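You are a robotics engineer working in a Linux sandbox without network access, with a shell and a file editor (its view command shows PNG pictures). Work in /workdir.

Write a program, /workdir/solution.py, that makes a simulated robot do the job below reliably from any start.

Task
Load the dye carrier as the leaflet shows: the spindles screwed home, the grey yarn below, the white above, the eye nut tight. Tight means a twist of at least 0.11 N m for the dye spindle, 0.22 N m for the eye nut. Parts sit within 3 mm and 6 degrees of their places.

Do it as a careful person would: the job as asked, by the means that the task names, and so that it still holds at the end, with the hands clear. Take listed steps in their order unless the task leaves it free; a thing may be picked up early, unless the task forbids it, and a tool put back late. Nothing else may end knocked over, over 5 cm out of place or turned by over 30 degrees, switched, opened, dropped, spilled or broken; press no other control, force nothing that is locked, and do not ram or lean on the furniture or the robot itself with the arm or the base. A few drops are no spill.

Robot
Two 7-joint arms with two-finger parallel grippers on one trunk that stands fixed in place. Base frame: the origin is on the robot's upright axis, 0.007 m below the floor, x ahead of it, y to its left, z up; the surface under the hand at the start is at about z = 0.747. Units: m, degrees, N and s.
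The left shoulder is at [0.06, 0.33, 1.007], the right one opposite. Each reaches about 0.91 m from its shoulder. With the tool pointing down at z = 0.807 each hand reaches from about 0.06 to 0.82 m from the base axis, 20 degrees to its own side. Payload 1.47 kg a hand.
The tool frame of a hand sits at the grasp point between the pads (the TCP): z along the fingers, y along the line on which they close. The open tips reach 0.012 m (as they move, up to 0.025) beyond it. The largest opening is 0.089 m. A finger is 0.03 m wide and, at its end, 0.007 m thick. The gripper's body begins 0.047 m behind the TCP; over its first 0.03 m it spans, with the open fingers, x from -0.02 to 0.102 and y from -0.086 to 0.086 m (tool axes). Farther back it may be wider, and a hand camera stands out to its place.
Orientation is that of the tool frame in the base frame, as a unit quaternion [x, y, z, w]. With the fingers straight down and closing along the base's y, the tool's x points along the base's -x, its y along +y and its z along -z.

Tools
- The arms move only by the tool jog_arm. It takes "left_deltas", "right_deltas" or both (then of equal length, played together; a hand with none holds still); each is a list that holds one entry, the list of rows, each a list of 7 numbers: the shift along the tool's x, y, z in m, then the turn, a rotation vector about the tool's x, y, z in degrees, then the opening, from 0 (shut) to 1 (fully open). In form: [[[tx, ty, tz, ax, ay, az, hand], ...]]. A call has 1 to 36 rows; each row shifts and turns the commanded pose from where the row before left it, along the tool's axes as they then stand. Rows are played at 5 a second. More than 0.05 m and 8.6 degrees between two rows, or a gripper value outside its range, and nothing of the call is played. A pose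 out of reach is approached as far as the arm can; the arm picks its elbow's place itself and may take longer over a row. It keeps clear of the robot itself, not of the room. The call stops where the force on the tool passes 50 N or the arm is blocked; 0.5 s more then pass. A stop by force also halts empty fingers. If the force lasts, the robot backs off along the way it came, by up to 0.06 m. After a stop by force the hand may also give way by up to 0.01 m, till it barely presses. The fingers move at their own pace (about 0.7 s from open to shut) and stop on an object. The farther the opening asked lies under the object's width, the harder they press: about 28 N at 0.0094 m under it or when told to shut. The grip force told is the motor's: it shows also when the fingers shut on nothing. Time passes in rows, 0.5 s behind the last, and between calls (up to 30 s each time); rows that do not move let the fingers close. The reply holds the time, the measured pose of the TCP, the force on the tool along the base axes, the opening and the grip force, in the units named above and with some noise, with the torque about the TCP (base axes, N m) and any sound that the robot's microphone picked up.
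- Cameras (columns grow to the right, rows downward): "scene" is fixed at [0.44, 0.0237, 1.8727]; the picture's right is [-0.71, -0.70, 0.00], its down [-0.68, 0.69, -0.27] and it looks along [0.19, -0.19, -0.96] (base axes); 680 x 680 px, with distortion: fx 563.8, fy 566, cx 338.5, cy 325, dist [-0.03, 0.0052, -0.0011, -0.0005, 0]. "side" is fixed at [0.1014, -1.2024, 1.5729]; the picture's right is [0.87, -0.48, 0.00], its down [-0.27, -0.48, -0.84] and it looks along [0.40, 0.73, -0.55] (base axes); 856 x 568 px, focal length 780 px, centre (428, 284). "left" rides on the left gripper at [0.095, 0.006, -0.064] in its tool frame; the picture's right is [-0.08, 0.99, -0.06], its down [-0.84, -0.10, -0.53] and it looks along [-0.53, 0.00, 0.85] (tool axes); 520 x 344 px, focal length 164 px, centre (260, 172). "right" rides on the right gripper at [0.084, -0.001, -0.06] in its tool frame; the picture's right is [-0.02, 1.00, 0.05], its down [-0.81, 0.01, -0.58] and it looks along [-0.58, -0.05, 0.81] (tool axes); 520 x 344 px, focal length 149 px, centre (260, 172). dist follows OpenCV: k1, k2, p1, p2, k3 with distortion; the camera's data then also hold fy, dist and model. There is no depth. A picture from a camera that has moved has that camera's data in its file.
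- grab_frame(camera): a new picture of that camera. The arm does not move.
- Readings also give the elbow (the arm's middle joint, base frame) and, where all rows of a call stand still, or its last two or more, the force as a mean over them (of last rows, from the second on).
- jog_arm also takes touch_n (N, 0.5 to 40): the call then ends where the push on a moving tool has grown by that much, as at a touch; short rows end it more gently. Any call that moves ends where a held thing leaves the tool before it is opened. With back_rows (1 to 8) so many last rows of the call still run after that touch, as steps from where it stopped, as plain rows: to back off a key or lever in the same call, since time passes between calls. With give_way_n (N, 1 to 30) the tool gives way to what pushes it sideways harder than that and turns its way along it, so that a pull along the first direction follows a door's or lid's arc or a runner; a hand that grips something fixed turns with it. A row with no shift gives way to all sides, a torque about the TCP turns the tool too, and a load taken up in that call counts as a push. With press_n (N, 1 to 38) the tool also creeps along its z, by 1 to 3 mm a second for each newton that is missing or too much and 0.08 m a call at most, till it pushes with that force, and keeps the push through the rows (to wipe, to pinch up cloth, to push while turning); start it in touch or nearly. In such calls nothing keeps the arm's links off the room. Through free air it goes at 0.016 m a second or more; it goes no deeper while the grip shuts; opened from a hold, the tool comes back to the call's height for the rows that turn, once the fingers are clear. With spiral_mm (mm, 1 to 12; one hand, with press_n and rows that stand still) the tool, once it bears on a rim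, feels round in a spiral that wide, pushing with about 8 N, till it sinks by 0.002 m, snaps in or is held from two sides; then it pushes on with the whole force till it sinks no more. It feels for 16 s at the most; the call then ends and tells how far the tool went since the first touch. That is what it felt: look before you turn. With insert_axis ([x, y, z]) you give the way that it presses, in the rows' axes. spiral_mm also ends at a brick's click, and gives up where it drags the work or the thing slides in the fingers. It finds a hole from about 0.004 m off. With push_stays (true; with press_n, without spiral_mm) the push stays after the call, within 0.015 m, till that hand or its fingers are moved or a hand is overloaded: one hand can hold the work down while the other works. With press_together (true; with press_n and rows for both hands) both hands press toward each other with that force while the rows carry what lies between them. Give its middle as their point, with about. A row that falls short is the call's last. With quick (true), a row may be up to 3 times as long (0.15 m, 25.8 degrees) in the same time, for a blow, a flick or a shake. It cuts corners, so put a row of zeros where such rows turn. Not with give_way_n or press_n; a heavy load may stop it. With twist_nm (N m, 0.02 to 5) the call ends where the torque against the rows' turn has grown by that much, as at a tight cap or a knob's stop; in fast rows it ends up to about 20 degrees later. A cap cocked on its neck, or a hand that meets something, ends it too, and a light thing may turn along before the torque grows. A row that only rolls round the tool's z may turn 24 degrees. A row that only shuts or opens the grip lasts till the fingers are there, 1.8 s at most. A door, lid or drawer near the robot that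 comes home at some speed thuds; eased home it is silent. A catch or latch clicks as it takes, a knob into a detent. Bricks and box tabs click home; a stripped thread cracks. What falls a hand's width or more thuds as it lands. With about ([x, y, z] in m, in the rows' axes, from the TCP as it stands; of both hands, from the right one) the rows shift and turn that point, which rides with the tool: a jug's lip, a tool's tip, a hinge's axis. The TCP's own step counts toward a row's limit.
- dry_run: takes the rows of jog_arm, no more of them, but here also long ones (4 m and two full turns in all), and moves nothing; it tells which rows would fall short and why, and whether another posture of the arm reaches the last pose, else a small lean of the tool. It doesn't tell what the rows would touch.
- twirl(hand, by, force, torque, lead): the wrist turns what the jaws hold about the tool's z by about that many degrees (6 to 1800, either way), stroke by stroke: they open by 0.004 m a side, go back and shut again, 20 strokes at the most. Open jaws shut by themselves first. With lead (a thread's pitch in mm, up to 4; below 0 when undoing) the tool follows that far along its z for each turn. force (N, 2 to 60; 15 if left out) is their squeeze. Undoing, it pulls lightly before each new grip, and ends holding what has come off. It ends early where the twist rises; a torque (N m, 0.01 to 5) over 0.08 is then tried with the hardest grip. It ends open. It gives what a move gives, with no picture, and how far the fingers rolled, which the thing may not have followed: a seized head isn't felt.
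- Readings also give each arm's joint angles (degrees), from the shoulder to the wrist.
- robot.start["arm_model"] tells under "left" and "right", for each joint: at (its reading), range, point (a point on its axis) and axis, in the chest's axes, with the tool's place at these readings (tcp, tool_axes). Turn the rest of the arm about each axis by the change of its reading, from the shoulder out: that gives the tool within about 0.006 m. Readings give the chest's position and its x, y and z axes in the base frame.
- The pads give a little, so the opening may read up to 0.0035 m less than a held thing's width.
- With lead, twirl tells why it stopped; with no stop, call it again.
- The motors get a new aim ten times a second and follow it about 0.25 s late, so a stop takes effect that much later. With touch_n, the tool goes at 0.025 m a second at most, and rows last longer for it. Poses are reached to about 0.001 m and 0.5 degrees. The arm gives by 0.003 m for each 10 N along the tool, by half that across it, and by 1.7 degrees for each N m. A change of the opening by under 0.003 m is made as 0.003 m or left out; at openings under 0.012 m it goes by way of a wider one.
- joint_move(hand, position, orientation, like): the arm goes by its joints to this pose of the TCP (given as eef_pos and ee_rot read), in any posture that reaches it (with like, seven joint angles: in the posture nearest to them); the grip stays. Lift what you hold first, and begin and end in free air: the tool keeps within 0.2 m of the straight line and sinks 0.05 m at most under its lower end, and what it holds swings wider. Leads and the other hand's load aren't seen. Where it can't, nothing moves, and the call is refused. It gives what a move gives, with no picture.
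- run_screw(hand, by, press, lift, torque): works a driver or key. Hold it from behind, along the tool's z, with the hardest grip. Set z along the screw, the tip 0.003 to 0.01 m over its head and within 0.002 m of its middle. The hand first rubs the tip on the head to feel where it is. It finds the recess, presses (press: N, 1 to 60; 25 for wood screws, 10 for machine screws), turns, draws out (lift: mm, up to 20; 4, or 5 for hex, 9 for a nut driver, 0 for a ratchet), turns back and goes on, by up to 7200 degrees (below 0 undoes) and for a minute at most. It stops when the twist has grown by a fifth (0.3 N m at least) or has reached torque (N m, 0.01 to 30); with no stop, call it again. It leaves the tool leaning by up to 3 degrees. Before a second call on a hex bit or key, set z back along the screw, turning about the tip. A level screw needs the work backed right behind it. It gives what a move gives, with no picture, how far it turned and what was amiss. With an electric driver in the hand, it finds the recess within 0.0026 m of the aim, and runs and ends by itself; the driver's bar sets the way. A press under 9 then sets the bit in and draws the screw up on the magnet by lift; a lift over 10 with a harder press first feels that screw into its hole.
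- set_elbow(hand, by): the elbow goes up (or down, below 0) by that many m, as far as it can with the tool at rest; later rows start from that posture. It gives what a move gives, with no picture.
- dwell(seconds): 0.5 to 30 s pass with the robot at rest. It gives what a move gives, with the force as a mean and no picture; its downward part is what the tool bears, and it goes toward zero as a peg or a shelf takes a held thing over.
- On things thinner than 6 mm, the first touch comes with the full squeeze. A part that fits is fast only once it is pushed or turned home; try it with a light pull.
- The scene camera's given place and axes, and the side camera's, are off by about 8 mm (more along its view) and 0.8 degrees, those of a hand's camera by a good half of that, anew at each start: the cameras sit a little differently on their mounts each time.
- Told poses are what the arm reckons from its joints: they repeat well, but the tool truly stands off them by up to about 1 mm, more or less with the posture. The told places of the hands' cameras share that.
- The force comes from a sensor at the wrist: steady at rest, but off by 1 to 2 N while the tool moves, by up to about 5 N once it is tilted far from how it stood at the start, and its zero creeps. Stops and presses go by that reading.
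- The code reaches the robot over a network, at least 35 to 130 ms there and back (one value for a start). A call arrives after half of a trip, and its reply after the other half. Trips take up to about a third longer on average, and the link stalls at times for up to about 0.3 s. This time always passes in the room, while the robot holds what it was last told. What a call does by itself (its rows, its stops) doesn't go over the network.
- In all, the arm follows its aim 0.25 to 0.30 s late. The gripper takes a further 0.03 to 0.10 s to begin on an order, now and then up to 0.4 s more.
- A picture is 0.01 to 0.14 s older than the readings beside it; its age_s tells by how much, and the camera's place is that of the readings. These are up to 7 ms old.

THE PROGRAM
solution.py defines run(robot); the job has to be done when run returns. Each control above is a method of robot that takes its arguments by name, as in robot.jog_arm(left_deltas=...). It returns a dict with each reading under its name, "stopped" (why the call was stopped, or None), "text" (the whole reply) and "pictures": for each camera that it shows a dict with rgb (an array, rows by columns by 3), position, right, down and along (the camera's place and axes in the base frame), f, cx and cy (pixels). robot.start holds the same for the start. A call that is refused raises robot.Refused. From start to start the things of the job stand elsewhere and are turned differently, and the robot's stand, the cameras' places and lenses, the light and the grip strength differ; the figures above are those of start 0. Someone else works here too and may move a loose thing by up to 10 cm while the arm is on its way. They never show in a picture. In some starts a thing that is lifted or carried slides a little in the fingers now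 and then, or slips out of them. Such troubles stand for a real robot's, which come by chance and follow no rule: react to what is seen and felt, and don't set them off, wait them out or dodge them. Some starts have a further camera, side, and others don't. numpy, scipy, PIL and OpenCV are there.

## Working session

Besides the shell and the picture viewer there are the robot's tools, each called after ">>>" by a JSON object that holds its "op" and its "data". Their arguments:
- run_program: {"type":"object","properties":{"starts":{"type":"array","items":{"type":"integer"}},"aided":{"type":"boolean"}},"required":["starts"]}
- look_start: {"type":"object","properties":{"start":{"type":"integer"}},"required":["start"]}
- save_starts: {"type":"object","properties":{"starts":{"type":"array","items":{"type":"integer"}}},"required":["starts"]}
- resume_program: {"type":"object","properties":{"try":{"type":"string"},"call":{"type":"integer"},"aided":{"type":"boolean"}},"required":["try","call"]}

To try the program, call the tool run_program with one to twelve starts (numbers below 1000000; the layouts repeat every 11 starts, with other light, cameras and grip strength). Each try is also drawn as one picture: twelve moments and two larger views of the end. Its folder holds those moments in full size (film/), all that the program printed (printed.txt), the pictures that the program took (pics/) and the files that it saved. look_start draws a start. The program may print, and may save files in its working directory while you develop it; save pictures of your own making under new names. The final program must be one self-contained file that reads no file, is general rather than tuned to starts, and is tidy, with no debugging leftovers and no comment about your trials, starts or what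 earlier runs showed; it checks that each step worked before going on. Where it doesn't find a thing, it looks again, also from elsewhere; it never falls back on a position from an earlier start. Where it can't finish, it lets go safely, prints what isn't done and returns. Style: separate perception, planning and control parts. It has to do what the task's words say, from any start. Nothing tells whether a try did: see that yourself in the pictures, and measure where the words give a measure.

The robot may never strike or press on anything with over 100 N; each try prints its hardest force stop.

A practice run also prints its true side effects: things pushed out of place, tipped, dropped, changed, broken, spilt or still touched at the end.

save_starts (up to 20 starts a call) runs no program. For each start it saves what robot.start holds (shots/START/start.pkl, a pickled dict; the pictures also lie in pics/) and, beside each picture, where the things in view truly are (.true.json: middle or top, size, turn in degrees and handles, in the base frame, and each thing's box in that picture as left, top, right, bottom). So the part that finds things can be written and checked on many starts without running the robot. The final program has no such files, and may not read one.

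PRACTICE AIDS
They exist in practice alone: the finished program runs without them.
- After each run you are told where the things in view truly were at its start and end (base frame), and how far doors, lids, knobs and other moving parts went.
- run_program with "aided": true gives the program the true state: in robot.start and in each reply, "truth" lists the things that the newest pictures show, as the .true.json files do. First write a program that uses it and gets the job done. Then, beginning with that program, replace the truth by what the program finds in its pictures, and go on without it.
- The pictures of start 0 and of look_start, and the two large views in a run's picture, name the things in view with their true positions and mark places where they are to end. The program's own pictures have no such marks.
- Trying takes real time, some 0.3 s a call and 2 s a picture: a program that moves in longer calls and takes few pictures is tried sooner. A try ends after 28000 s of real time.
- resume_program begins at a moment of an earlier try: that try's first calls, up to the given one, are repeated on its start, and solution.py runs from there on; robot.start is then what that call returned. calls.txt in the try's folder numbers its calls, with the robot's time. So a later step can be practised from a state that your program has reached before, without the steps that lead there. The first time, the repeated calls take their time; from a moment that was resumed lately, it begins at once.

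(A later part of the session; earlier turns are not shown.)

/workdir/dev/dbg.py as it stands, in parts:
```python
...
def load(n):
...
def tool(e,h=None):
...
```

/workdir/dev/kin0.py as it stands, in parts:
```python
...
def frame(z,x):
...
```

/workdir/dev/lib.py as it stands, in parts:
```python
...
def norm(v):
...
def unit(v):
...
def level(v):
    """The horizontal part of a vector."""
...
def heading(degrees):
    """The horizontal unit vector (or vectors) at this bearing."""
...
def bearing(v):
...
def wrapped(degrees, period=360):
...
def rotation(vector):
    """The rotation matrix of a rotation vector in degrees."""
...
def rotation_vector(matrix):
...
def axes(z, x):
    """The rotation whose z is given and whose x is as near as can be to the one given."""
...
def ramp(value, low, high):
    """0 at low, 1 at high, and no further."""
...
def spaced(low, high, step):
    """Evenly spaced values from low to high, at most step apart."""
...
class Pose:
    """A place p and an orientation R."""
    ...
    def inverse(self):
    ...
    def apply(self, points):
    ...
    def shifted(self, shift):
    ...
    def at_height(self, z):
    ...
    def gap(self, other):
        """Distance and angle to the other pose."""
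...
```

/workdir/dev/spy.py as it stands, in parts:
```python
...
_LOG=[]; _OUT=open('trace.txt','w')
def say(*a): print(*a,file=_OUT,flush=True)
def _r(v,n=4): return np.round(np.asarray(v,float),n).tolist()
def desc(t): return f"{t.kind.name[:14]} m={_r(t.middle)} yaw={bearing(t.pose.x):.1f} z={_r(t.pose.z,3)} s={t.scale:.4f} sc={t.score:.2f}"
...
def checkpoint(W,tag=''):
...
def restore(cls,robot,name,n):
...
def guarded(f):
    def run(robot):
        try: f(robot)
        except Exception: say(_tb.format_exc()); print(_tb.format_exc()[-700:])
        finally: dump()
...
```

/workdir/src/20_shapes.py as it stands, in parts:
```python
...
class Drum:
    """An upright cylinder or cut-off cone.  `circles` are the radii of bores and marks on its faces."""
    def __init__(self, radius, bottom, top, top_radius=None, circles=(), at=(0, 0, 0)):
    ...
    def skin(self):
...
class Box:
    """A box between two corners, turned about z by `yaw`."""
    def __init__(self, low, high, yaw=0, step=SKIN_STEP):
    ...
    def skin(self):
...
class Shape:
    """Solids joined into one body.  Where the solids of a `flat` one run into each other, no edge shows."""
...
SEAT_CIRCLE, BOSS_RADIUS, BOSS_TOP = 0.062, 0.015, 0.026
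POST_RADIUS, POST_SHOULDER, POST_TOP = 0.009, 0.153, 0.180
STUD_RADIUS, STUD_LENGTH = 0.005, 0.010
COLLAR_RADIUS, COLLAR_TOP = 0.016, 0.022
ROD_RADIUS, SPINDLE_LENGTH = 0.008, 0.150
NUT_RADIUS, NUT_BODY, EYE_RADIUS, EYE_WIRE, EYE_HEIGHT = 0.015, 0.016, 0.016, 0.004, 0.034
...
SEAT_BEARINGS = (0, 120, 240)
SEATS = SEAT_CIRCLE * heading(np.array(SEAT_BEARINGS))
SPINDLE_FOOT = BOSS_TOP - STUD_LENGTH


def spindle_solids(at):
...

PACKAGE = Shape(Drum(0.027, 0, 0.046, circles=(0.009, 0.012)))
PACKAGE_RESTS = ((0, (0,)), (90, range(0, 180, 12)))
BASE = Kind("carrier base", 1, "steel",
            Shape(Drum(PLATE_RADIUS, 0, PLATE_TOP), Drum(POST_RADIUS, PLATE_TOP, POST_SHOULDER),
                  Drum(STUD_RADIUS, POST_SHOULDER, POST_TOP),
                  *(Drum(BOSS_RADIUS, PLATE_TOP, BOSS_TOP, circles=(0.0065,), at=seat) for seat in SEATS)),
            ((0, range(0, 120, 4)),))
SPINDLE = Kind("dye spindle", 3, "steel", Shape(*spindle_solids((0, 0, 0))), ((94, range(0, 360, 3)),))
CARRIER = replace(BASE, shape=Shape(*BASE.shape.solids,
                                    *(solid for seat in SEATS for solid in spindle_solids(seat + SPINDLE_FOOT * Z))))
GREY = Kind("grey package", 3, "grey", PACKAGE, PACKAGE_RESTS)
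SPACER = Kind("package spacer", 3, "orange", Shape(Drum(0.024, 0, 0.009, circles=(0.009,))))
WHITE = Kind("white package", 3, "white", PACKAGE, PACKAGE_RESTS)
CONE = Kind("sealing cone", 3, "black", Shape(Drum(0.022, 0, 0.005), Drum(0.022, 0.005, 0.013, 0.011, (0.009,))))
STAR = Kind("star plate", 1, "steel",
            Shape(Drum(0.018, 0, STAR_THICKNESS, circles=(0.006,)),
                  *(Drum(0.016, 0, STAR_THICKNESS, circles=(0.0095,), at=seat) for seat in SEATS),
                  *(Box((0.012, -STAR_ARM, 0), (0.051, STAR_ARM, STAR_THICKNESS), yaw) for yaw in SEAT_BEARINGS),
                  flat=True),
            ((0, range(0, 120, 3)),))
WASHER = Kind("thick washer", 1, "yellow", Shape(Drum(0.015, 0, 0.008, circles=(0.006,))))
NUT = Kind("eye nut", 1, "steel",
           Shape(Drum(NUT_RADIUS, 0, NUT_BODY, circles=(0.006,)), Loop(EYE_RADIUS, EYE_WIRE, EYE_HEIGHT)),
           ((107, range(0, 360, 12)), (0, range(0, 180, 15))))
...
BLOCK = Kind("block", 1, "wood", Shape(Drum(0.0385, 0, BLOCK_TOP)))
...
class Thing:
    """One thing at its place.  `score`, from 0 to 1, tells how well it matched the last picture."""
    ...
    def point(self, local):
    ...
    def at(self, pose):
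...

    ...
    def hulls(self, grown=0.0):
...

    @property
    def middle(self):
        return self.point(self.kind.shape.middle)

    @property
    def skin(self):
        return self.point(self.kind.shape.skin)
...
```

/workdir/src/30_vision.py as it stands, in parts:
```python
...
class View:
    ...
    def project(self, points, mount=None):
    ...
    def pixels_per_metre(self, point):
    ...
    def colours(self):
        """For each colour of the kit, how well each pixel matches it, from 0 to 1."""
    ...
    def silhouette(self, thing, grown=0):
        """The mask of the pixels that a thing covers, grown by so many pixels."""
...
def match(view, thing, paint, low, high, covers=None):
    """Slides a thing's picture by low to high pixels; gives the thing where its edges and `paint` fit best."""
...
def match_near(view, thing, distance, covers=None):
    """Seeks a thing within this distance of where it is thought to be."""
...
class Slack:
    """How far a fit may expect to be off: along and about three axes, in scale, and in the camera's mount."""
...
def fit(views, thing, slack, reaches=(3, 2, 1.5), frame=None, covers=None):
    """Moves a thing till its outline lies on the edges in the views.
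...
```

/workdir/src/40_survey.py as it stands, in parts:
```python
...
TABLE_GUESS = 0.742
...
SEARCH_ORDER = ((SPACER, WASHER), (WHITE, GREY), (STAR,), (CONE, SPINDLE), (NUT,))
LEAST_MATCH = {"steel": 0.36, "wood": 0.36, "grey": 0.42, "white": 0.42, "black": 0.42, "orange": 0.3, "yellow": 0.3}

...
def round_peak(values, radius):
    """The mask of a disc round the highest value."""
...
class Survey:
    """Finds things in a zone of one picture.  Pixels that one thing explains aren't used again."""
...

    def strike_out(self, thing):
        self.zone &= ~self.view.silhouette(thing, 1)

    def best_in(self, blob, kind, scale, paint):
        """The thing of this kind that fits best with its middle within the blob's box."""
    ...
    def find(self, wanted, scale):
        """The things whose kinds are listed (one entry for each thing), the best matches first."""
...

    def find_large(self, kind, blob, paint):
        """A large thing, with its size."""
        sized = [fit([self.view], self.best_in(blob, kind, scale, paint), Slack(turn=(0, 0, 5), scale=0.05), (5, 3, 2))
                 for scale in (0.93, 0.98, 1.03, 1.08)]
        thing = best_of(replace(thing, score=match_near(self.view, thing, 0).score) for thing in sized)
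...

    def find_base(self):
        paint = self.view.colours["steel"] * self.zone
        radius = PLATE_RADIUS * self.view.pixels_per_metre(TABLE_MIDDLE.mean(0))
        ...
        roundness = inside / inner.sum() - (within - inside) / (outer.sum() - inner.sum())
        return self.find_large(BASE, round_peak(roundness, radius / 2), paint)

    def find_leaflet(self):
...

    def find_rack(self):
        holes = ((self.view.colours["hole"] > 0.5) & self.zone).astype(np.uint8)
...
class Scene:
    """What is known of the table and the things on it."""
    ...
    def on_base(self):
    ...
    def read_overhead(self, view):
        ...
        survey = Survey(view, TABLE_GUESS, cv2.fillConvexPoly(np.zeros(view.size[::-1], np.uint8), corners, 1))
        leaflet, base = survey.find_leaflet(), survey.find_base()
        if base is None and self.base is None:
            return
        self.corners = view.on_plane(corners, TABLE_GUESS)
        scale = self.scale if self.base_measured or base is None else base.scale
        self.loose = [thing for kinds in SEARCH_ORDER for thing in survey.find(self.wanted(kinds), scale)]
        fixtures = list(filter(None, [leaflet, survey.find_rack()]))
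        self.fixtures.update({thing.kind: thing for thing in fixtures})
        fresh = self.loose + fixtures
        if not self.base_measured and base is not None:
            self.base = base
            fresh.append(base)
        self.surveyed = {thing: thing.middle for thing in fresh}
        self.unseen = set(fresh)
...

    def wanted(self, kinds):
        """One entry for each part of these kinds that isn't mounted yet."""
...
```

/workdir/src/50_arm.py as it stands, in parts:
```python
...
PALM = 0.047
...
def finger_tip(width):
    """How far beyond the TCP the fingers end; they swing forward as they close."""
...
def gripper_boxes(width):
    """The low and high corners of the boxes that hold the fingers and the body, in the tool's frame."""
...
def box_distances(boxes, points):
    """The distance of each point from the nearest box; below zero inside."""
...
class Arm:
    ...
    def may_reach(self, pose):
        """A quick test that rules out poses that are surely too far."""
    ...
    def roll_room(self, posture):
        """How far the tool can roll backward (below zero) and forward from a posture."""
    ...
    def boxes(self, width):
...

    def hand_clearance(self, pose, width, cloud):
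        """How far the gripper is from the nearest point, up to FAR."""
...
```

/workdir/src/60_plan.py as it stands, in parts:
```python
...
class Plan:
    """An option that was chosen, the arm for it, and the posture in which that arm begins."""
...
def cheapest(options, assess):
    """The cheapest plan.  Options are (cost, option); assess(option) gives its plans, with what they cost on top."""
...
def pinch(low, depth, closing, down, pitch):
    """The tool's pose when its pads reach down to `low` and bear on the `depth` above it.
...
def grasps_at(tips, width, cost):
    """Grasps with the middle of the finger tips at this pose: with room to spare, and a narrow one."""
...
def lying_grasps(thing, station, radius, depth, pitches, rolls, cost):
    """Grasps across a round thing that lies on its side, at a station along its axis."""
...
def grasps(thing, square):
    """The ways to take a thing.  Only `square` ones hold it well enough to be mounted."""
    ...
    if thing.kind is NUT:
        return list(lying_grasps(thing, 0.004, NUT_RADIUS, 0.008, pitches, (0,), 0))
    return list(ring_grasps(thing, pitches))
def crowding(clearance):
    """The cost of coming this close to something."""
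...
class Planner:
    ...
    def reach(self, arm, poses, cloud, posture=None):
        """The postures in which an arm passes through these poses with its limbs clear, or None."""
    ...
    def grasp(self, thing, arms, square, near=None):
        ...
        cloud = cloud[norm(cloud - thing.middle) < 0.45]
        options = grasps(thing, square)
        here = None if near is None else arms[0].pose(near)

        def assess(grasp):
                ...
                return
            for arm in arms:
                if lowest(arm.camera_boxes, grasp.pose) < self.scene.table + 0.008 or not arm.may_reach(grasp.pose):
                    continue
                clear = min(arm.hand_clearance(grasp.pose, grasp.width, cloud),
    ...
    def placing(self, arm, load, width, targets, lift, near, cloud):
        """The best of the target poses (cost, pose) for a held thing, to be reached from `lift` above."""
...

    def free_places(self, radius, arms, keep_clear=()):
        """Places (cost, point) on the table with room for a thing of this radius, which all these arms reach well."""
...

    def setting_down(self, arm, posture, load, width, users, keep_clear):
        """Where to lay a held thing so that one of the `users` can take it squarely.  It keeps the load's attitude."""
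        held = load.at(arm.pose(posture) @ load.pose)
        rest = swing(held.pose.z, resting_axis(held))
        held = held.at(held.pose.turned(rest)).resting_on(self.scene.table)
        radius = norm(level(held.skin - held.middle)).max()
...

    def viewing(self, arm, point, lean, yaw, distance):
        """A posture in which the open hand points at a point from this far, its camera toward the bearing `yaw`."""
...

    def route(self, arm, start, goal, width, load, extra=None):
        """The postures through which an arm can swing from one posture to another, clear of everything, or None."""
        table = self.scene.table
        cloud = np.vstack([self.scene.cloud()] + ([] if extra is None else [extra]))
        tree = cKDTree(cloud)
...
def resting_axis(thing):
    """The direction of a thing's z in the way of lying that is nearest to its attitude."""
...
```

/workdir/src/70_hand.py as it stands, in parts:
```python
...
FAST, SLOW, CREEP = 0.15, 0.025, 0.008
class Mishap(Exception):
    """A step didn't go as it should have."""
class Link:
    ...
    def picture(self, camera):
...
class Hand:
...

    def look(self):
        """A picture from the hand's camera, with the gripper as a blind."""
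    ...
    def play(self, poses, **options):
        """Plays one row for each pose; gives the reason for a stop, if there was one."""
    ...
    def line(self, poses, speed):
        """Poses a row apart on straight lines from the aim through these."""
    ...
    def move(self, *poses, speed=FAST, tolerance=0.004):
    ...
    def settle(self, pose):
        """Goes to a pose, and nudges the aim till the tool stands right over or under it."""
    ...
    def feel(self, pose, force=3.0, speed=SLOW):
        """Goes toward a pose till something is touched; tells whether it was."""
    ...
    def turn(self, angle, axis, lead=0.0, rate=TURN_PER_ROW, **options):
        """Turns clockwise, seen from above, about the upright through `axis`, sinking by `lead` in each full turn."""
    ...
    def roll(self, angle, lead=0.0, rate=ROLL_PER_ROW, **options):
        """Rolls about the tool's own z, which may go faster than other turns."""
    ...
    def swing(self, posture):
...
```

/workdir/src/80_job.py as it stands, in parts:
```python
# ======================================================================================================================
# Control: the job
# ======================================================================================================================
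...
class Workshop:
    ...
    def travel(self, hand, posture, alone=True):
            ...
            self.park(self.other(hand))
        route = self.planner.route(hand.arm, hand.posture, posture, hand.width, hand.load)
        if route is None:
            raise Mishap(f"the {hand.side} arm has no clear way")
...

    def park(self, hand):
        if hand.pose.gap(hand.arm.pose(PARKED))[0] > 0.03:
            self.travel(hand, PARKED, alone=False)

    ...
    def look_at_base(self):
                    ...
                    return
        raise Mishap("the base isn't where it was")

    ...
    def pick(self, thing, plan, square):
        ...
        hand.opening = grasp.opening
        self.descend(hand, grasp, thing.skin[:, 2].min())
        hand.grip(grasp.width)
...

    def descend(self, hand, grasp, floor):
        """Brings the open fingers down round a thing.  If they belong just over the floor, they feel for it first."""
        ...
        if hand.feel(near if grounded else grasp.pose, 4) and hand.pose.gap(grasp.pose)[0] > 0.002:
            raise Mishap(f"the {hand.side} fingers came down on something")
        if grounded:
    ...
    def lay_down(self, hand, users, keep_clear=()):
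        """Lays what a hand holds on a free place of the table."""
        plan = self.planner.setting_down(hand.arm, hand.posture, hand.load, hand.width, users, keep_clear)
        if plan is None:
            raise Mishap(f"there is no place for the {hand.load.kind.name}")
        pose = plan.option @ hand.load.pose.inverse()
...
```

```bash
cd /workdir && python3 - <<'E'
def sub(f,*pairs):
    s=open(f).read()
    for a,b in pairs:
        assert a in s,(f,a); s=s.replace(a,b)
    open(f,'w').write(s)
sub('src/20_shapes.py',("Shape(Drum(0.027, 0, 0.046, circles=(0.009, 0.012)))","Shape(Drum(0.0268, 0.002, 0.0437), Drum(0.0115, 0, 0.046, circles=(0.0088,)))"),
 ("Drum(0.022, 0, 0.005), Drum(0.022, 0.005, 0.013, 0.011, (0.009,))","Drum(0.022, 0, 0.007), Drum(0.022, 0.007, 0.013, 0.013, (0.0088,))"),("circles=(0.009,)","circles=(0.0088,)"),
 ("SPINDLE_FOOT = BOSS_TOP - STUD_LENGTH\n","SPINDLE_FOOT = BOSS_TOP - STUD_LENGTH\nTHREAD_PITCH = 0.0015\n"))
sub('src/40_survey.py',
("    def find_large(self, kind, blob, paint):\n",'    def find_large(self, kind, blob, paint, scales=SCALES):\n'),("for scale in (0.93, 0.98, 1.03, 1.08)]","for scale in scales]"),("LEAST_MATCH = ","SCALES = (0.93, 0.98, 1.03, 1.08)\nLEAST_MATCH = "),
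("    def find_base(self):\n","    def find_base(self, kind=BASE, scales=SCALES):\n"),("find_large(BASE, round_peak(roundness, radius / 2), paint)","find_large(kind, round_peak(roundness, radius / 2), paint, scales)"),
("""        leaflet, base = survey.find_leaflet(), survey.find_base()
        if base is None and self.base is None:
            return
""","""        leaflet = survey.find_leaflet()
        if self.base_measured:
            self.follow_base(survey)
        else:
            self.base = survey.find_base()
        if self.base is None:
            return
"""),
("""        scale = self.scale if self.base_measured or base is None else base.scale
""",""),("survey.find(self.wanted(kinds), scale)]","survey.find(self.wanted(kinds), self.scale)]"),
("""[leaflet, survey.find_rack()]))
""","""[leaflet, survey.find_rack()]))
        if BLOCK not in self.fixtures:
            fixtures += filter(None, [survey.find_block(thing) for thing in self.loose if thing.kind is STAR])
"""),
("""        fresh = self.loose + fixtures
        if not self.base_measured and base is not None:
            self.base = base
            fresh.append(base)
""","""        fresh = self.loose + fixtures + ([] if self.base_measured else [self.base])
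"""),
("""    def wanted(""",'''    def follow_base(self, survey):
        """Strikes the base and its parts out of a survey, and notices if it has been moved."""
        view, base = survey.view, self.base
        to_picture = (TABLE_GUESS - self.table) * Z - self.drift.at(base.middle)
        seen = match_near(view, base.at(base.pose.shifted(to_picture)), 0.012)
        found = Survey(view, TABLE_GUESS, survey.zone).find_base(base.kind, (self.scale,))
        if found is not None and norm(level(found.middle - seen.middle)) > 0.012 and found.score > seen.score:
            yaw = bearing(base.pose.x) + wrapped(bearing(found.pose.x) - bearing(base.pose.x), 120)
            seen = found.at(Pose(found.pose.p, rotation(yaw * Z)))
            base.pose = seen.pose.shifted(-to_picture)
        for thing in [seen] + [thing.at(seen.pose @ thing.pose) for thing in self.mounted]:
            survey.strike_out(thing, 4)

    def wanted('''),
("    def strike_out(self, thing):\n        self.zone &= ~self.view.silhouette(thing, 1)","    def strike_out(self, thing, grown=1):\n        self.zone &= ~self.view.silhouette(thing, grown)"),
("""    def find_rack(""",'''    def find_block(self, star):
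        near = cv2.circle(np.zeros(self.zone.shape, np.uint8), np.rint(self.view.project(star.middle)).astype(int),
                          int(0.03 * self.view.pixels_per_metre(star.middle)), 1, -1)
        paint = np.maximum(self.view.colours["wood"], self.view.silhouette(star))
        return self.best_in(near, BLOCK, star.scale, paint)

    def find_rack('''))
open('src/40_survey.py','a').write('''
    def read_base(self, view, held=None):
        """Brings the base's place up to date from a calibrated hand's picture.  Tells whether it is there."""
        base, best = self.base, None
        for start in (base, match_near(view, base, 0.03)):
            covers = [thing.at(start.pose @ thing.pose).hulls(0.001) for thing in self.mounted if thing.kind is not SPINDLE]
            covers += [] if held is None else [held.hulls(0.002)]
            found = fit([view], start, Slack((0.003, 0.003, 0), (0, 0, 2)), (5, 3, 2, 1.5, 1.5),
                        covers=np.concatenate(covers) if covers else None)
            best = found if best is None or found.score > best.score + 0.1 else best
        if best.score > 0.55:
            base.pose, base.score = best.pose, best.score
        return best.score > 0.55


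def read_load(view, held, tool):
    """Where a held thing sits between the pads, along which it may have slid and turned."""
    return fit([view], held, Slack((0.002, 0, 0.001), (0, 2, 0)), (4, 3, 2, 1.5), tool.R)


def height_on_peg(view, thing, covers):
    """How far above its place a part sits on its peg, or None if it isn't there."""
    paint, still = view.colours[thing.kind.colour], np.ones(2, int)
    rises = spaced(-0.006, 0.05, 0.002)
    scores = [match(view, thing.at(thing.pose.shifted(rise * Z)), paint, -still, still, covers).score for rise in rises]
    return rises[np.argmax(scores)] if max(scores) >= LEAST_MATCH[thing.kind.colour] else None
''')
sub('src/60_plan.py',("lying_grasps(thing, 0.004, NUT_RADIUS, 0.008, pitches, (0,), 0)","lying_grasps(thing, 0.002, NUT_RADIUS, 0.008, pitches, rolls, 0)"),
("""                return
            for arm in arms:
""","""                return
            if box_distances(gripper_boxes(grasp.width), grasp.pose.local(own)).min() < -0.0015:
                return
            for arm in arms:
"""),("        options = grasps(thing, square)\n","        own, options = thing.skin, grasps(thing, square)\n"),
("""    def setting_down(self, arm, posture, load, width, users, keep_clear):
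        \"\"\"Where to lay a held thing so that one of the `users` can take it squarely.  It keeps the load's attitude.\"\"\"
        held = load.at(arm.pose(posture) @ load.pose)
        rest = swing(held.pose.z, resting_axis(held))
""","""    def setting_down(self, arm, posture, load, width, users, keep_clear, share):
        \"\"\"Where to lay a held thing for the arms `users`, tipped by this share of the way to how it would lie.\"\"\"
        held = load.at(arm.pose(posture) @ load.pose)
        rest = rotation(share * rotation_vector(swing(held.pose.z, resting_axis(held))))
"""),
("""    def viewing(""",'''    def passing(self, giver, posture, load, width, taker, holds, opening):
        """Where one arm can hold a thing upright for the other to take it in one of the `holds` (in the thing's frame)."""
        cloud, options = self.scene.cloud(), []
        side = level((load.pose.inverse()).z)
        for x, y, rise, aside, hold in product((0.44, 0.52), (0, 0.12, -0.12), (0.25, 0.31), (90, 65), holds):
            R = rotation((-giver.outward * aside - bearing(side)) * Z)
            grip = (Pose(R=R) @ load.pose.inverse()).p
            options.append((5 * rise + abs(y) - x, (Pose((x, y, self.scene.table + rise - grip[2]), R), hold)))

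        def assess(option):
            thing, hold = option
            give, take = thing @ load.pose.inverse(), thing @ hold
            bulk = give.apply(np.vstack([Box(low, high, step=0.012).skin for low, high in giver.boxes(width + 0.012)[1:]]))
            clear = min(giver.hand_clearance(give, width, cloud), norm(cloud - thing.p).min())
            if clear < 0.04 or taker.hand_clearance(take, opening, bulk[norm(bulk - give.p) > 0.04]) < 0.004:
                return
            giving = self.reach(giver, [give, give.shifted(-0.06 * give.z)], cloud)
            taking = self.reach(taker, [take.shifted(0.05 * Z), take], cloud)
            if giving is not None and taking is not None and giving[0][3] < 155:
                strain = np.abs(giving[0] - posture).max() / 400 + ramp(taking[0][3], 70, 30)
                yield Plan((giving[0], hold), taker, taking[0], strain + 2 * max(take.x @ give.z, 0))

        return cheapest(options, assess)

    def tightening(self, arms, spindle, arc):
        """A slanting grip on a standing spindle's collar, from which an arm can turn it clockwise through this arc."""
        cloud = self.scene.cloud()
        collar, width = spindle.point((STUD_LENGTH + COLLAR_TOP) / 2 * Z), 2 * COLLAR_RADIUS * spindle.scale
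        cloud = cloud[(norm(cloud - collar) > 0.03) & (norm(cloud - collar) < 0.45)]
        options = []
        for yaw, pitch in product(range(0, 360, 10), (46, -46, 56, -56)):
            tips = pinch(collar - 0.011 * Z, 0.011, heading(yaw), -Z, pitch)
            options.append((abs(pitch) / 50, grasps_at(tips, width, 0)[0]))

        def assess(grasp):
            sweep = [grasp.pose.turned(rotation(-angle * Z), collar) for angle in spaced(0, arc, 10)]
            way = [grasp.hover, *sweep, replace(grasp, pose=sweep[-1]).hover]
            for arm in filter(lambda arm: arm.may_reach(grasp.hover), arms):
                clear = min(arm.hand_clearance(pose, grasp.opening, cloud) for pose in way)
                postures = self.reach(arm, way, cloud) if clear > 0.002 else None
                if postures is not None:
                    yield Plan(grasp, arm, postures[0], crowding(clear) + np.ptp(postures, axis=0).max() / 60)

        return cheapest(options, assess)

    def viewing('''))
sub('src/80_job.py',("""        plan = self.planner.setting_down(hand.arm, hand.posture, hand.load, hand.width, users, keep_clear)
        if plan is None:
""","""        plans = (self.planner.setting_down(hand.arm, hand.posture, hand.load, hand.width, users, keep_clear, share)
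                 for share in (1, 0.6, 0))
        plan = next(filter(None, plans), None)
        if plan is None:
"""),("self.descend(hand, grasp, thing.skin[:, 2].min())","self.descend(hand, grasp)"),("def descend(self, hand, grasp, floor)","def descend(self, hand, grasp)"),("# Control: the job","# Control: both hands at the table"))
open('src/80_job.py','a').write('''
    def fetch(self, kind, users):
        """Takes a part of this kind squarely with one of the arms `users`; gives the hand."""
        for _ in range(4):
            parts = [thing for thing in self.scene.loose if thing.kind is kind]
            if not parts:
                raise Mishap(f"no {kind.name} is to be seen")
            plans = [(self.planner.grasp(thing, users, True), thing) for thing in parts]
            plans = [(plan.cost + self.is_parked(self.hand_of(plan.arm)), plan, thing) for plan, thing in plans if plan]
            if plans:
                _, plan, thing = min(plans, key=lambda entry: entry[0])
                hand = self.pick(thing, plan, True)
                if hand is not None:
                    return hand
            else:
                self.shift(min(parts, key=lambda thing: min(norm(thing.middle - arm.shoulder) for arm in self.arms)), users)
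        raise Mishap(f"there is no way to take a {kind.name}")

    def pass_over(self, giver, tips_at, width, yaws):
        """The other hand takes the held thing from above, with its tips at this height on it; gives that hand."""
        taker, opening = self.other(giver), width + 0.02
        holds = [Pose((tips_at + finger_tip(width)) * Z, axes(-Z, heading(yaw))) for yaw in yaws]
        plan = self.planner.passing(giver.arm, giver.posture, giver.load, giver.width, taker.arm, holds, opening)
        if plan is None:
            raise Mishap(f"there is no room to pass the {giver.load.kind.name} on")
        posture, hold = plan.option
        self.travel(giver, posture)
        self.check_grip(giver, giver.look())
        taker.open(opening)
        self.travel(taker, plan.posture, alone=False)
        thing = giver.held
        pose = thing.pose @ hold
        taker.move(pose.shifted(-0.045 * pose.z))
        if taker.feel(pose, 3):
            raise Mishap("the hands met")
        taker.grip(width)
        giver.open(giver.width + 0.02)
        taker.hold(thing)
        giver.move(giver.aim.shifted(-0.06 * giver.aim.z))
        self.park(giver)
        return taker

    def check_grip(self, hand, view):
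        """Notices from a picture if the load has slid in the fingers."""
        held = hand.held
        seen = read_load(view, held, hand.pose)
        if norm(seen.middle - held.middle) > 0.002 or seen.pose.gap(held.pose)[1] > 4:
            hand.load = seen.at(hand.pose.inverse() @ seen.pose)

    def let_go(self, hand):
        """Frees a hand, wherever it is, and draws it back."""
        if self.is_parked(hand) and hand.load is None:
            return
        hand.aim = hand.pose
        if hand.load is None:
            hand.open(max(hand.opening, hand.width + 0.012))
            hand.play(hand.line([hand.aim.shifted(0.06 * unit(0.5 * Z - hand.aim.z))], 0.08))
        else:
            rise = self.scene.table + self.scene.base.height + 0.03 - hand.held.skin[:, 2].min()
            hand.play(hand.line([hand.aim.shifted(np.clip(rise, 0, 0.1) * Z)], 0.08))
            self.lay_down(hand, self.arms)

    def recover(self):
        for hand in sorted(self.hands, key=lambda hand: hand.load is not None):
            self.let_go(hand)
        self.survey()
''')
sub('src/80_job.py',("""    def park(self, hand):
        if hand.pose.gap(hand.arm.pose(PARKED))[0] > 0.03:
""","""    def is_parked(self, hand):
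        return hand.pose.gap(hand.arm.pose(PARKED))[0] < 0.03

    def park(self, hand):
        if not self.is_parked(hand):
"""),("""hand.width, hand.load)
        if route""","""hand.width, hand.load, self.other(hand).bulk)
        if route"""))
sub('src/60_plan.py',("width, load, extra=None):","width, load, other_hand):"),("np.vstack([self.scene.cloud()] + ([] if extra is None else [extra]))","np.vstack([self.scene.cloud(), other_hand])"),
("np.vstack([Box(low, high, step=0.012).skin for low, high in giver.boxes(width + 0.012)[1:]])","giver.skin(width + 0.012)"))
sub('src/50_arm.py',("    def hand_clearance(","""    def skin(self, width):
        return np.vstack([Box(low, high, step=0.015).skin for low, high in self.boxes(width)])

    def hand_clearance("""))
sub('src/70_hand.py',("    def look(self):",'''    @property
    def bulk(self):
        """Points on the gripper and its load."""
        return self.pose.apply(np.vstack([self.arm.skin(self.width)] + ([self.load.skin] if self.load else [])))

    def look(self):'''))
E
cat > src/90_load.py <<'E'
# ======================================================================================================================
# Control: loading the carrier
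# ======================================================================================================================

STACK = (GREY, SPACER, WHITE, CONE)
SPINDLE_TWIST, NUT_TWIST = 0.2, 0.34
ATTEMPTS = 5


def search_offsets(step):
    """Level offsets at which to try a fit: none, then two widening rounds."""
    return [np.zeros(3), *(step * heading(np.arange(0, 360, 60))), *(2 * step * heading(np.arange(15, 360, 36)))]


class Job(Workshop):
    """The steps of the leaflet.  Each of them can be begun anew after a mishap."""

    def steps(self):
        """What each step achieves, its method and its arguments."""
        steps = [("the base within reach", self.prepare)]
        for number, seat in enumerate(SEATS, 1):
            steps += [(f"spindle {number} started", self.start_spindle, seat + SPINDLE_FOOT * Z),
                      (f"spindle {number} screwed home", self.run_spindle_down),
                      (f"spindle {number} tight", self.tighten_spindle)]
        height = SPINDLE_FOOT + COLLAR_TOP
        for kind in STACK:
            steps += [(f"{kind.name} {number} on", self.stack, kind, seat + height * Z) for number, seat in enumerate(SEATS, 1)]
            height += kind.shape.height
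        for kind in (STAR, WASHER):
            steps.append((f"{kind.name} on", self.stack, kind, height * Z))
            height += kind.shape.height
        return steps + [("eye nut started", self.start_nut, height * Z), ("eye nut tight", self.tighten_nut)]

    def part_at(self, kind, place, yaw=0.0):
        """A part at a place of the kit's drawing, in the base's frame."""
        return Thing(kind, Pose(self.scene.scale * place, rotation(yaw * Z)), self.scene.scale)

    def bring_over(self, hand, place, lowest_foot, entry):
        """Holds the load over its place and looks at both; gives the tool's pose with the load's foot at `entry`."""
        scene, kind = self.scene, hand.load.kind
        yaws = SEAT_BEARINGS if kind is STAR else range(0, 360, 10)
        targets = [(0, (scene.base.pose @ self.part_at(kind, place, yaw).pose).at_height(lowest_foot)) for yaw in yaws]
        if kind in (SPINDLE, NUT):
            targets = self.planner.wound_back(hand.arm, hand.load, targets)
        cloud = scene.cloud()
        cloud = cloud[(cloud[:, 2] > lowest_foot + 0.002) & (norm(level(cloud - scene.base.point(place))) > 0.012)]
        plan = self.planner.placing(hand.arm, hand.load, hand.width, targets, entry - lowest_foot + 0.035, hand.posture, cloud)
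        if plan is None:
            raise Mishap(f"the {hand.side} hand can't bring the {kind.name} to its place")
        target = scene.base.pose.inverse() @ plan.option
        self.travel(hand, plan.posture)
        view = hand.look()
        self.check_grip(hand, view)
        if not scene.read_base(view, hand.held):
            raise Mishap("the base isn't where it was")
        return (scene.base.pose @ target).at_height(entry) @ hand.load.pose.inverse()

    def start_thread(self, hand, entry):
        """Sets a screw or nut on its thread and turns it till it holds against a light pull."""
        for offset in search_offsets(0.0012)[:7]:
            hand.move(entry.shifted(offset + 0.012 * Z))
            hand.settle(entry.shifted(offset + 0.003 * Z))
            if not hand.feel(hand.aim.shifted(-0.012 * Z), 3, CREEP):
                raise Mishap(f"the {hand.load.kind.name} didn't meet its thread")
            began, axis = hand.posture, hand.held.pose.p
            hand.turn(min(hand.arm.roll_room(began)[1] - 3, 300), axis, press_n=5, twist_nm=0.15)
            turned = hand.aim
            if hand.feel(turned.shifted(0.004 * Z), 4, CREEP):
                return
            hand.move(turned.shifted(0.012 * Z))
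            hand.roll(hand.arm.roll_sign * (began[6] - hand.posture[6]))
        raise Mishap(f"the thread of the {hand.load.kind.name} didn't catch")

    def start_spindle(self, place):
        scene = self.scene
        giver = self.fetch(SPINDLE, [self.other(self.hand_of(arm)).arm for arm in self.workers])
        across = bearing(giver.load.pose.inverse().y)
        hand = self.pass_over(giver, SPINDLE_LENGTH * scene.scale - 0.04, 2 * ROD_RADIUS * scene.scale, (across, across + 180))
        entry = scene.base.point(BOSS_TOP * Z)[2]
        self.start_thread(hand, self.bring_over(hand, place, entry, entry))
        hand.load = None
        scene.mounted.append(self.part_at(SPINDLE, place))

    def reach_top(self, top, tips, width, opening):
        """Has a hand stand over the point `top` with its open tips at the height `tips`; gives the hand."""
        for hand in self.hands:
            if norm(level(hand.pose.p - top)) < 0.006:
                hand.open(opening)
                hand.settle(Pose(level(top) + hand.aim.p[2] * Z, axes(-Z, hand.aim.x)))
                return hand
        hand = self.hand_of(min(self.workers, key=lambda arm: norm(top - arm.shoulder)))
        local = self.scene.base.pose.local(top)
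        pose = Pose(level(top) + (tips + finger_tip(width)) * Z, axes(-Z, top - hand.arm.shoulder))
        hand.open(opening)
        self.travel(hand, hand.arm.posture(pose.at_height(top[2] + 0.07)))
        if not self.scene.read_base(hand.look()):
            raise Mishap("the base isn't where it was")
        pose = pose.shifted(level(self.scene.base.pose.apply(local) - top))
        hand.settle(pose.at_height(top[2] + 0.04))
        if hand.feel(hand.aim.at_height(pose.p[2]), 4):
            raise Mishap(f"the {hand.side} fingers came down on something")
        return hand

    def run_spindle_down(self):
        spindle = self.scene.on_base[-1]
        top, width = spindle.point(SPINDLE_LENGTH * Z), 2 * ROD_RADIUS * spindle.scale
        hand = self.reach_top(top, top[2] - 0.032, width, width + 0.012)
        left = 360 * STUD_LENGTH * spindle.scale / THREAD_PITCH
        while left > 0:
            hand.roll(hand.arm.roll_room(hand.posture)[0] + 3)
            began = hand.posture
            hand.grip(width)
            stopped = hand.roll(hand.arm.roll_room(began)[1] - 3, THREAD_PITCH, twist_nm=0.07)
            turned = abs(hand.posture[6] - began[6])
            left -= turned
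            hand.open(width + 0.012)
            if stopped and turned < 40:
                break
        hand.move(hand.aim.shifted(0.07 * Z))

    def tighten_spindle(self):
        """The thin rod slips in the pads before it is tight, so the last twist is given at the collar."""
        scene, arc = self.scene, 30
        plan = self.planner.tightening(self.workers, scene.on_base[-1], arc)
        if plan is None:
            raise Mishap("there is no room to take the spindle by its collar")
        hand, grasp, planned = self.hand_of(plan.arm), plan.option, scene.base.pose
        hand.open(grasp.opening)
        self.travel(hand, plan.posture)
        view = hand.look()
        if not scene.read_base(view):
            raise Mishap("the base isn't where it was")
        grasp, spindle = replace(grasp, pose=scene.base.pose @ planned.inverse() @ grasp.pose), scene.on_base[-1]
        hand.move(grasp.hover)
        if hand.feel(grasp.pose, 5):
            raise Mishap("the hand met something on its way to the collar")
        for _ in range(12):
            hand.grip(grasp.width)
            began = hand.aim
            stopped = hand.turn(arc, spindle.pose.p, rate=1.0, twist_nm=SPINDLE_TWIST)
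            hand.open(grasp.opening)
            if stopped:
                break
            hand.move(began)
        else:
            raise Mishap("the spindle doesn't come tight")
        hand.move(replace(grasp, pose=hand.aim).hover, speed=0.08)
        if len(scene.mounted) == SPINDLE.count:
            scene.base.kind = CARRIER

    def stack(self, kind, place):
        """Puts a part over its spindle or over the post."""
        scene = self.scene
        hand = self.fetch(kind, self.workers)
        seat = scene.base.point(place)[2]
        top = scene.base.point((SPINDLE_FOOT + SPINDLE_LENGTH if kind in STACK else POST_TOP) * Z)[2]
        deepest = max(seat, top - (hand.pose.p - hand.held.pose.p)[2] - PALM + 0.006)
        entry = self.bring_over(hand, place, deepest, top)
        for offset in search_offsets(0.0015 if kind in STACK else 0.001):
            hand.move(entry.shifted(offset + 0.008 * Z))
            hand.settle(entry.shifted(offset + 0.003 * Z))
            if not hand.feel(hand.aim.shifted(-0.01 * Z), 3, CREEP):
                break
            hand.move(hand.aim.at_height(entry.p[2] + 0.005))
        else:
            raise Mishap(f"the {kind.name} doesn't go on")
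        end = entry.p[2] - (top - deepest)
        if not hand.feel(hand.aim.at_height(end + 0.002), 5) and deepest == seat:
            hand.feel(hand.aim.at_height(end - 0.003), 3, CREEP)
        hand.open(hand.width + 0.012)
        hand.move(hand.aim.at_height(entry.p[2] + 0.04))
        part = self.part_at(kind, place)
        placed = part.at(scene.base.pose @ part.pose)
        rise = height_on_peg(hand.look(), placed, scene.covers(placed))
        if rise is None or rise > 0.003:
            raise Mishap(f"the {kind.name} isn't down in its place")
        scene.mounted.append(part)

    def start_nut(self, place):
        scene = self.scene
        giver = self.fetch(NUT, [self.other(self.hand_of(arm)).arm for arm in self.workers])
        hand = self.pass_over(giver, NUT_BODY * scene.scale + 0.005, 2 * EYE_WIRE * scene.scale, (0, 180))
        entry = scene.base.point(POST_TOP * Z)[2]
        self.start_thread(hand, self.bring_over(hand, place, entry, entry))
        hand.load = None
        scene.mounted.append(self.part_at(NUT, place))

    def tighten_nut(self):
        nut = self.scene.on_base[-1]
        width, opening = 2 * EYE_WIRE * nut.scale, 2 * (EYE_RADIUS + EYE_WIRE) * nut.scale + 0.01
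        tips = self.scene.base.point((POST_TOP + NUT_BODY) * Z)[2]
        hand = self.reach_top(nut.pose.p + (nut.height + 0.015) * Z, tips, width, opening)
        for _ in range(26):
            back = hand.arm.roll_room(hand.posture)[0]
            if back < -180:
                hand.roll(-180)
            hand.grip(width)
            stopped = hand.roll(min(180, hand.arm.roll_room(hand.posture)[1]), THREAD_PITCH, 12, twist_nm=0.1)
            if stopped:
                stopped = hand.roll(15, THREAD_PITCH, 0.5, twist_nm=NUT_TWIST)
            hand.open(opening)
            if stopped:
                break
        else:
            raise Mishap("the eye nut doesn't come tight")
        hand.move(hand.aim.shifted(0.07 * Z))

    def persist(self, method, *arguments):
        """Does a step, with a fresh look at everything after each mishap; tells whether it was done."""
        for attempt in range(ATTEMPTS):
            try:
                if attempt or self.scene.base is None:
                    self.recover()
                method(*arguments)
                return True
            except Mishap as mishap:
                print(f"Trouble: {mishap}.")
        return False

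    def run(self):
        steps = self.steps()
        while steps and self.persist(*steps[0][1:]):
            steps.pop(0)
        for hand in self.hands:
            self.persist(self.park, hand)
        print("Not done: " + ", ".join(step[0] for step in steps) + "." if steps else "The carrier is loaded.")


def run(robot):
    Job(robot).run()
E
python3 - <<'E'
s=open('/workdir/src/60_plan.py').read()
s=s.replace("    def free_places(",'''    def wound_back(self, arm, load, targets):
        """The targets, at a cost that is the lower the more room the wrist has to turn a thread in from there."""
        postures = [(arm.posture(target @ load.pose.inverse()), target) for _, target in targets]
        return [(-arm.roll_room(posture)[1] / 15, target) for posture, target in postures if posture is not None]

    def free_places(''')
open('/workdir/src/60_plan.py','w').write(s)
open('/workdir/dev/spy.py','a').write('''
_rb=Scene.read_base
def _rb2(self,view,*a):
    p=self.base.pose; ok=_rb(self,view,*a); say('   BASE',ok,desc(self.base),'moved',_r((self.base.pose.p-p.p)*1000,1)); return ok
Scene.read_base=_rb2
_rl=read_load
def read_load(view,held,tool):
    s=_rl(view,held,tool); say('   LOAD',held.kind.name,'d',_r((s.middle-held.middle)@tool.R*1000,1),'rot',_r(rotation_vector(s.pose.R@held.pose.R.T)@tool.R,1),f'sc={s.score:.2f}'); return s
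_hp=height_on_peg
def height_on_peg(view,thing,covers):
    r=_hp(view,thing,covers); tr=_LOG[-1]['truth'] or []
    say('   PEG',thing.kind.name,r,'err',_r(min([thing.middle-t['centre'] for t in tr if thing.kind.name.split()[-1] in t['name']],key=norm,default=np.zeros(3))*1000,1)); return r
_ps=Job.persist
def _ps2(self,method,*a):
    self.done=getattr(self,'done',0); checkpoint(self,f'step {self.done} {method.__name__} '+' '.join(x.name for x in a if isinstance(x,Kind)))
    if self.done>=globals().get('STOP_AT',99): raise SystemError('dev stop')
    ok=_ps(self,method,*a); self.done+=1; return ok
Job.persist=_ps2
def _mi(self,*a):
    Exception.__init__(self,*a); say('MISHAP',*a); Mishap.n=getattr(Mishap,'n',0)+1
    if Mishap.n>=globals().get('MAX_MISHAPS',99): raise SystemError(f'dev stop: {a}')
Mishap.__init__=_mi
@guarded
def run(robot):
    if 'RESUME' in globals():
        J=restore(Job,robot,*RESUME); st=Job.steps; k=J.done; Job.steps=lambda s:st(s)[k:]
    else: J=Job(robot)
    J.run()
''')
s=open('/workdir/dev/spy.py').read().replace("print(_tb.format_exc()[-700:])","print(_tb.format_exc()[-400:])"); open('/workdir/dev/spy.py','w').write(s)
E
cat > dev/sub.py <<'E'
def sub(f,*pairs):
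    s=open('/workdir/'+f).read()
    for a,b in pairs:
        assert a in s,(f,a); s=s.replace(a,b)
    open('/workdir/'+f,'w').write(s)
E
echo "MAX_MISHAPS=1" > /tmp/o.py; ./build.sh dev/spy.py /tmp/o.py; python3 -c "import sys; sys.path.insert(0,'dev'); import lib"
```

```text
(no output)
```

>>> {"op": "run_program", "data": {"starts": [4], "aided": true}}

```text
start 4: the program ran to its end; ended at 97 s after 51 calls; force stops 0; side effects: dc spindle2 is still touched; picture: runs/017_start4/film.png
truly, at the start (base frame, m): carrier base middle [0.511, -0.063, 0.834], turned -97.0 degrees; grey trial package middle [0.724, 0.553, 0.77], turned -179.0 degrees; white trial package middle [0.35, -0.134, 0.77], turned -162.0 degrees; package spacer middle [0.521, -0.246, 0.753], turned 72.0 degrees; sealing cone middle [0.736, 0.429, 0.755], turned 51.0 degrees; grey trial package middle [0.356, -0.335, 0.77], turned 34.0 degrees; white trial package middle [0.557, 0.352, 0.77], turned -71.0 degrees; package spacer middle [0.542, 0.517, 0.753], turned 59.0 degrees; sealing cone middle [0.608, -0.218, 0.755], turned 108.0 degrees; grey trial package middle [0.728, 0.308, 0.77], turned 70.0 degrees; white trial package middle [0.723, -0.043, 0.77], turned 58.0 degrees; package spacer middle [0.721, -0.182, 0.753], turned -165.0 degrees; sealing cone middle [0.817, 0.068, 0.755], turned 18.0 degrees; star plate middle [0.714, -0.341, 0.765], turned -91.0 degrees; thick washer middle [0.887, 0.245, 0.752], turned 103.0 degrees; dye spindle middle [0.565, 0.118, 0.76], turned -77.0 degrees
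truly, at the end (base frame, m): carrier base middle [0.511, -0.063, 0.834], turned -97.0 degrees; grey trial package middle [0.724, 0.553, 0.77], turned -179.0 degrees; white trial package middle [0.35, -0.134, 0.77], turned -162.0 degrees; package spacer middle [0.521, -0.246, 0.753], turned 72.0 degrees; sealing cone middle [0.736, 0.429, 0.755], turned 51.0 degrees; grey trial package middle [0.356, -0.335, 0.77], turned 34.0 degrees; white trial package middle [0.557, 0.352, 0.77], turned -71.0 degrees; package spacer middle [0.542, 0.517, 0.753], turned 59.0 degrees; sealing cone middle [0.608, -0.218, 0.755], turned 108.0 degrees; grey trial package middle [0.728, 0.308, 0.77], turned 70.0 degrees; white trial package middle [0.723, -0.043, 0.77], turned 58.0 degrees; package spacer middle [0.721, -0.182, 0.753], turned -165.0 degrees; sealing cone middle [0.817, 0.068, 0.755], turned 18.0 degrees; star plate middle [0.714, -0.341, 0.765], turned -91.0 degrees; thick washer middle [0.887, 0.245, 0.752], turned 103.0 degrees; dye spindle middle [0.565, 0.118, 0.76], turned -77.0 degrees
ntrol} was refused: {refusal}") from refusal
          ~~~~~~^^^^^^^^^^^^^^^^^^^^^^^^^^^^^^^^^^^^^
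  File "solution.py", line 2232, in _mi
    if Mishap.n>=globals().get('MAX_MISHAPS',99): raise SystemError(f'dev stop: {a}')
                                                  ^^^^^^^^^^^^^^^^^^^^^^^^^^^^^^^^^^^
SystemError: dev stop: ('joint_move was refused: it found no way there; nothing moved',)
```

```bash
cd /workdir && d=$(ls -d runs/*/ | tail -1); grep "SEE\|BASE\|LOAD\|PEG\|CHECK\|MISH" $d/trace.txt | cut -c1-170 | tail -20; grep -B6 MISHAP $d/trace.txt | cut -c1-190
```

```text
CHECKPOINT 0 step 0 prepare 
   SEE True carrier base m=[0.5087, -0.0597, 0.8343] yaw=112.5 z=[0.0, 0.0, 1.0] s=0.9475 sc=0.91 moved [-2.4, -8.9, 0.0] err [-2.3, 3.3, 0.3]
CHECKPOINT 44 step 1 start_spindle 
   SEE True dye spindle m=[0.5293, 0.189, 0.7619] yaw=40.2 z=[0.645, -0.763, -0.045] s=0.9475 sc=0.65 moved [0.3, -7.2, -2.6] err [-35.7, 71.0, 1.9]
MISHAP joint_move was refused: it found no way there; nothing moved
    if Mishap.n>=globals().get('MAX_MISHAPS',99): raise SystemError(f'dev stop: {a}')
46 PIC 12 right fetch/pick/look
   SEE True dye spindle m=[0.5293, 0.189, 0.7619] yaw=40.2 z=[0.645, -0.763, -0.045] s=0.9475 sc=0.65 moved [0.3, -7.2, -2.6] err [-35.7, 71.0, 1.9]
47 90.0 r pick/descend/move 0.5189 0.2022 0.8268 F -0.2 0.1 0.1 T 0.0 -0.03 0.0 w 0.0329 q7 -83.4 
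48 93.4 r pick/descend/feel 0.5179 0.2031 0.7805 F -0.8 -0.3 0.0 T 0.05 -0.11 -0.01 w 0.0329 q7 -83.4 
49 94.4 r fetch/pick/grip 0.5179 0.203 0.7805 F -0.9 -0.3 0.0 T 0.03 -0.12 -0.01 w 0.0149 q7 -83.4 
50 96.2 r fetch/pick/move 0.5197 0.2004 0.855 F -0.6 -0.1 -1.1 T 0.02 -0.07 -0.01 w 0.0149 q7 -83.0 
MISHAP joint_move was refused: it found no way there; nothing moved
--
    try: r=_call(self,control,**a)
           ~~~~~^^^^^^^^^^^^^^^^^^
  File "solution.py", line 1472, in call
    raise Mishap(f"{control} was refused: {refusal}") from refusal
          ~~~~~~^^^^^^^^^^^^^^^^^^^^^^^^^^^^^^^^^^^^^
  File "solution.py", line 2232, in _mi
    if Mishap.n>=globals().get('MAX_MISHAPS',99): raise SystemError(f'dev stop: {a}')
```

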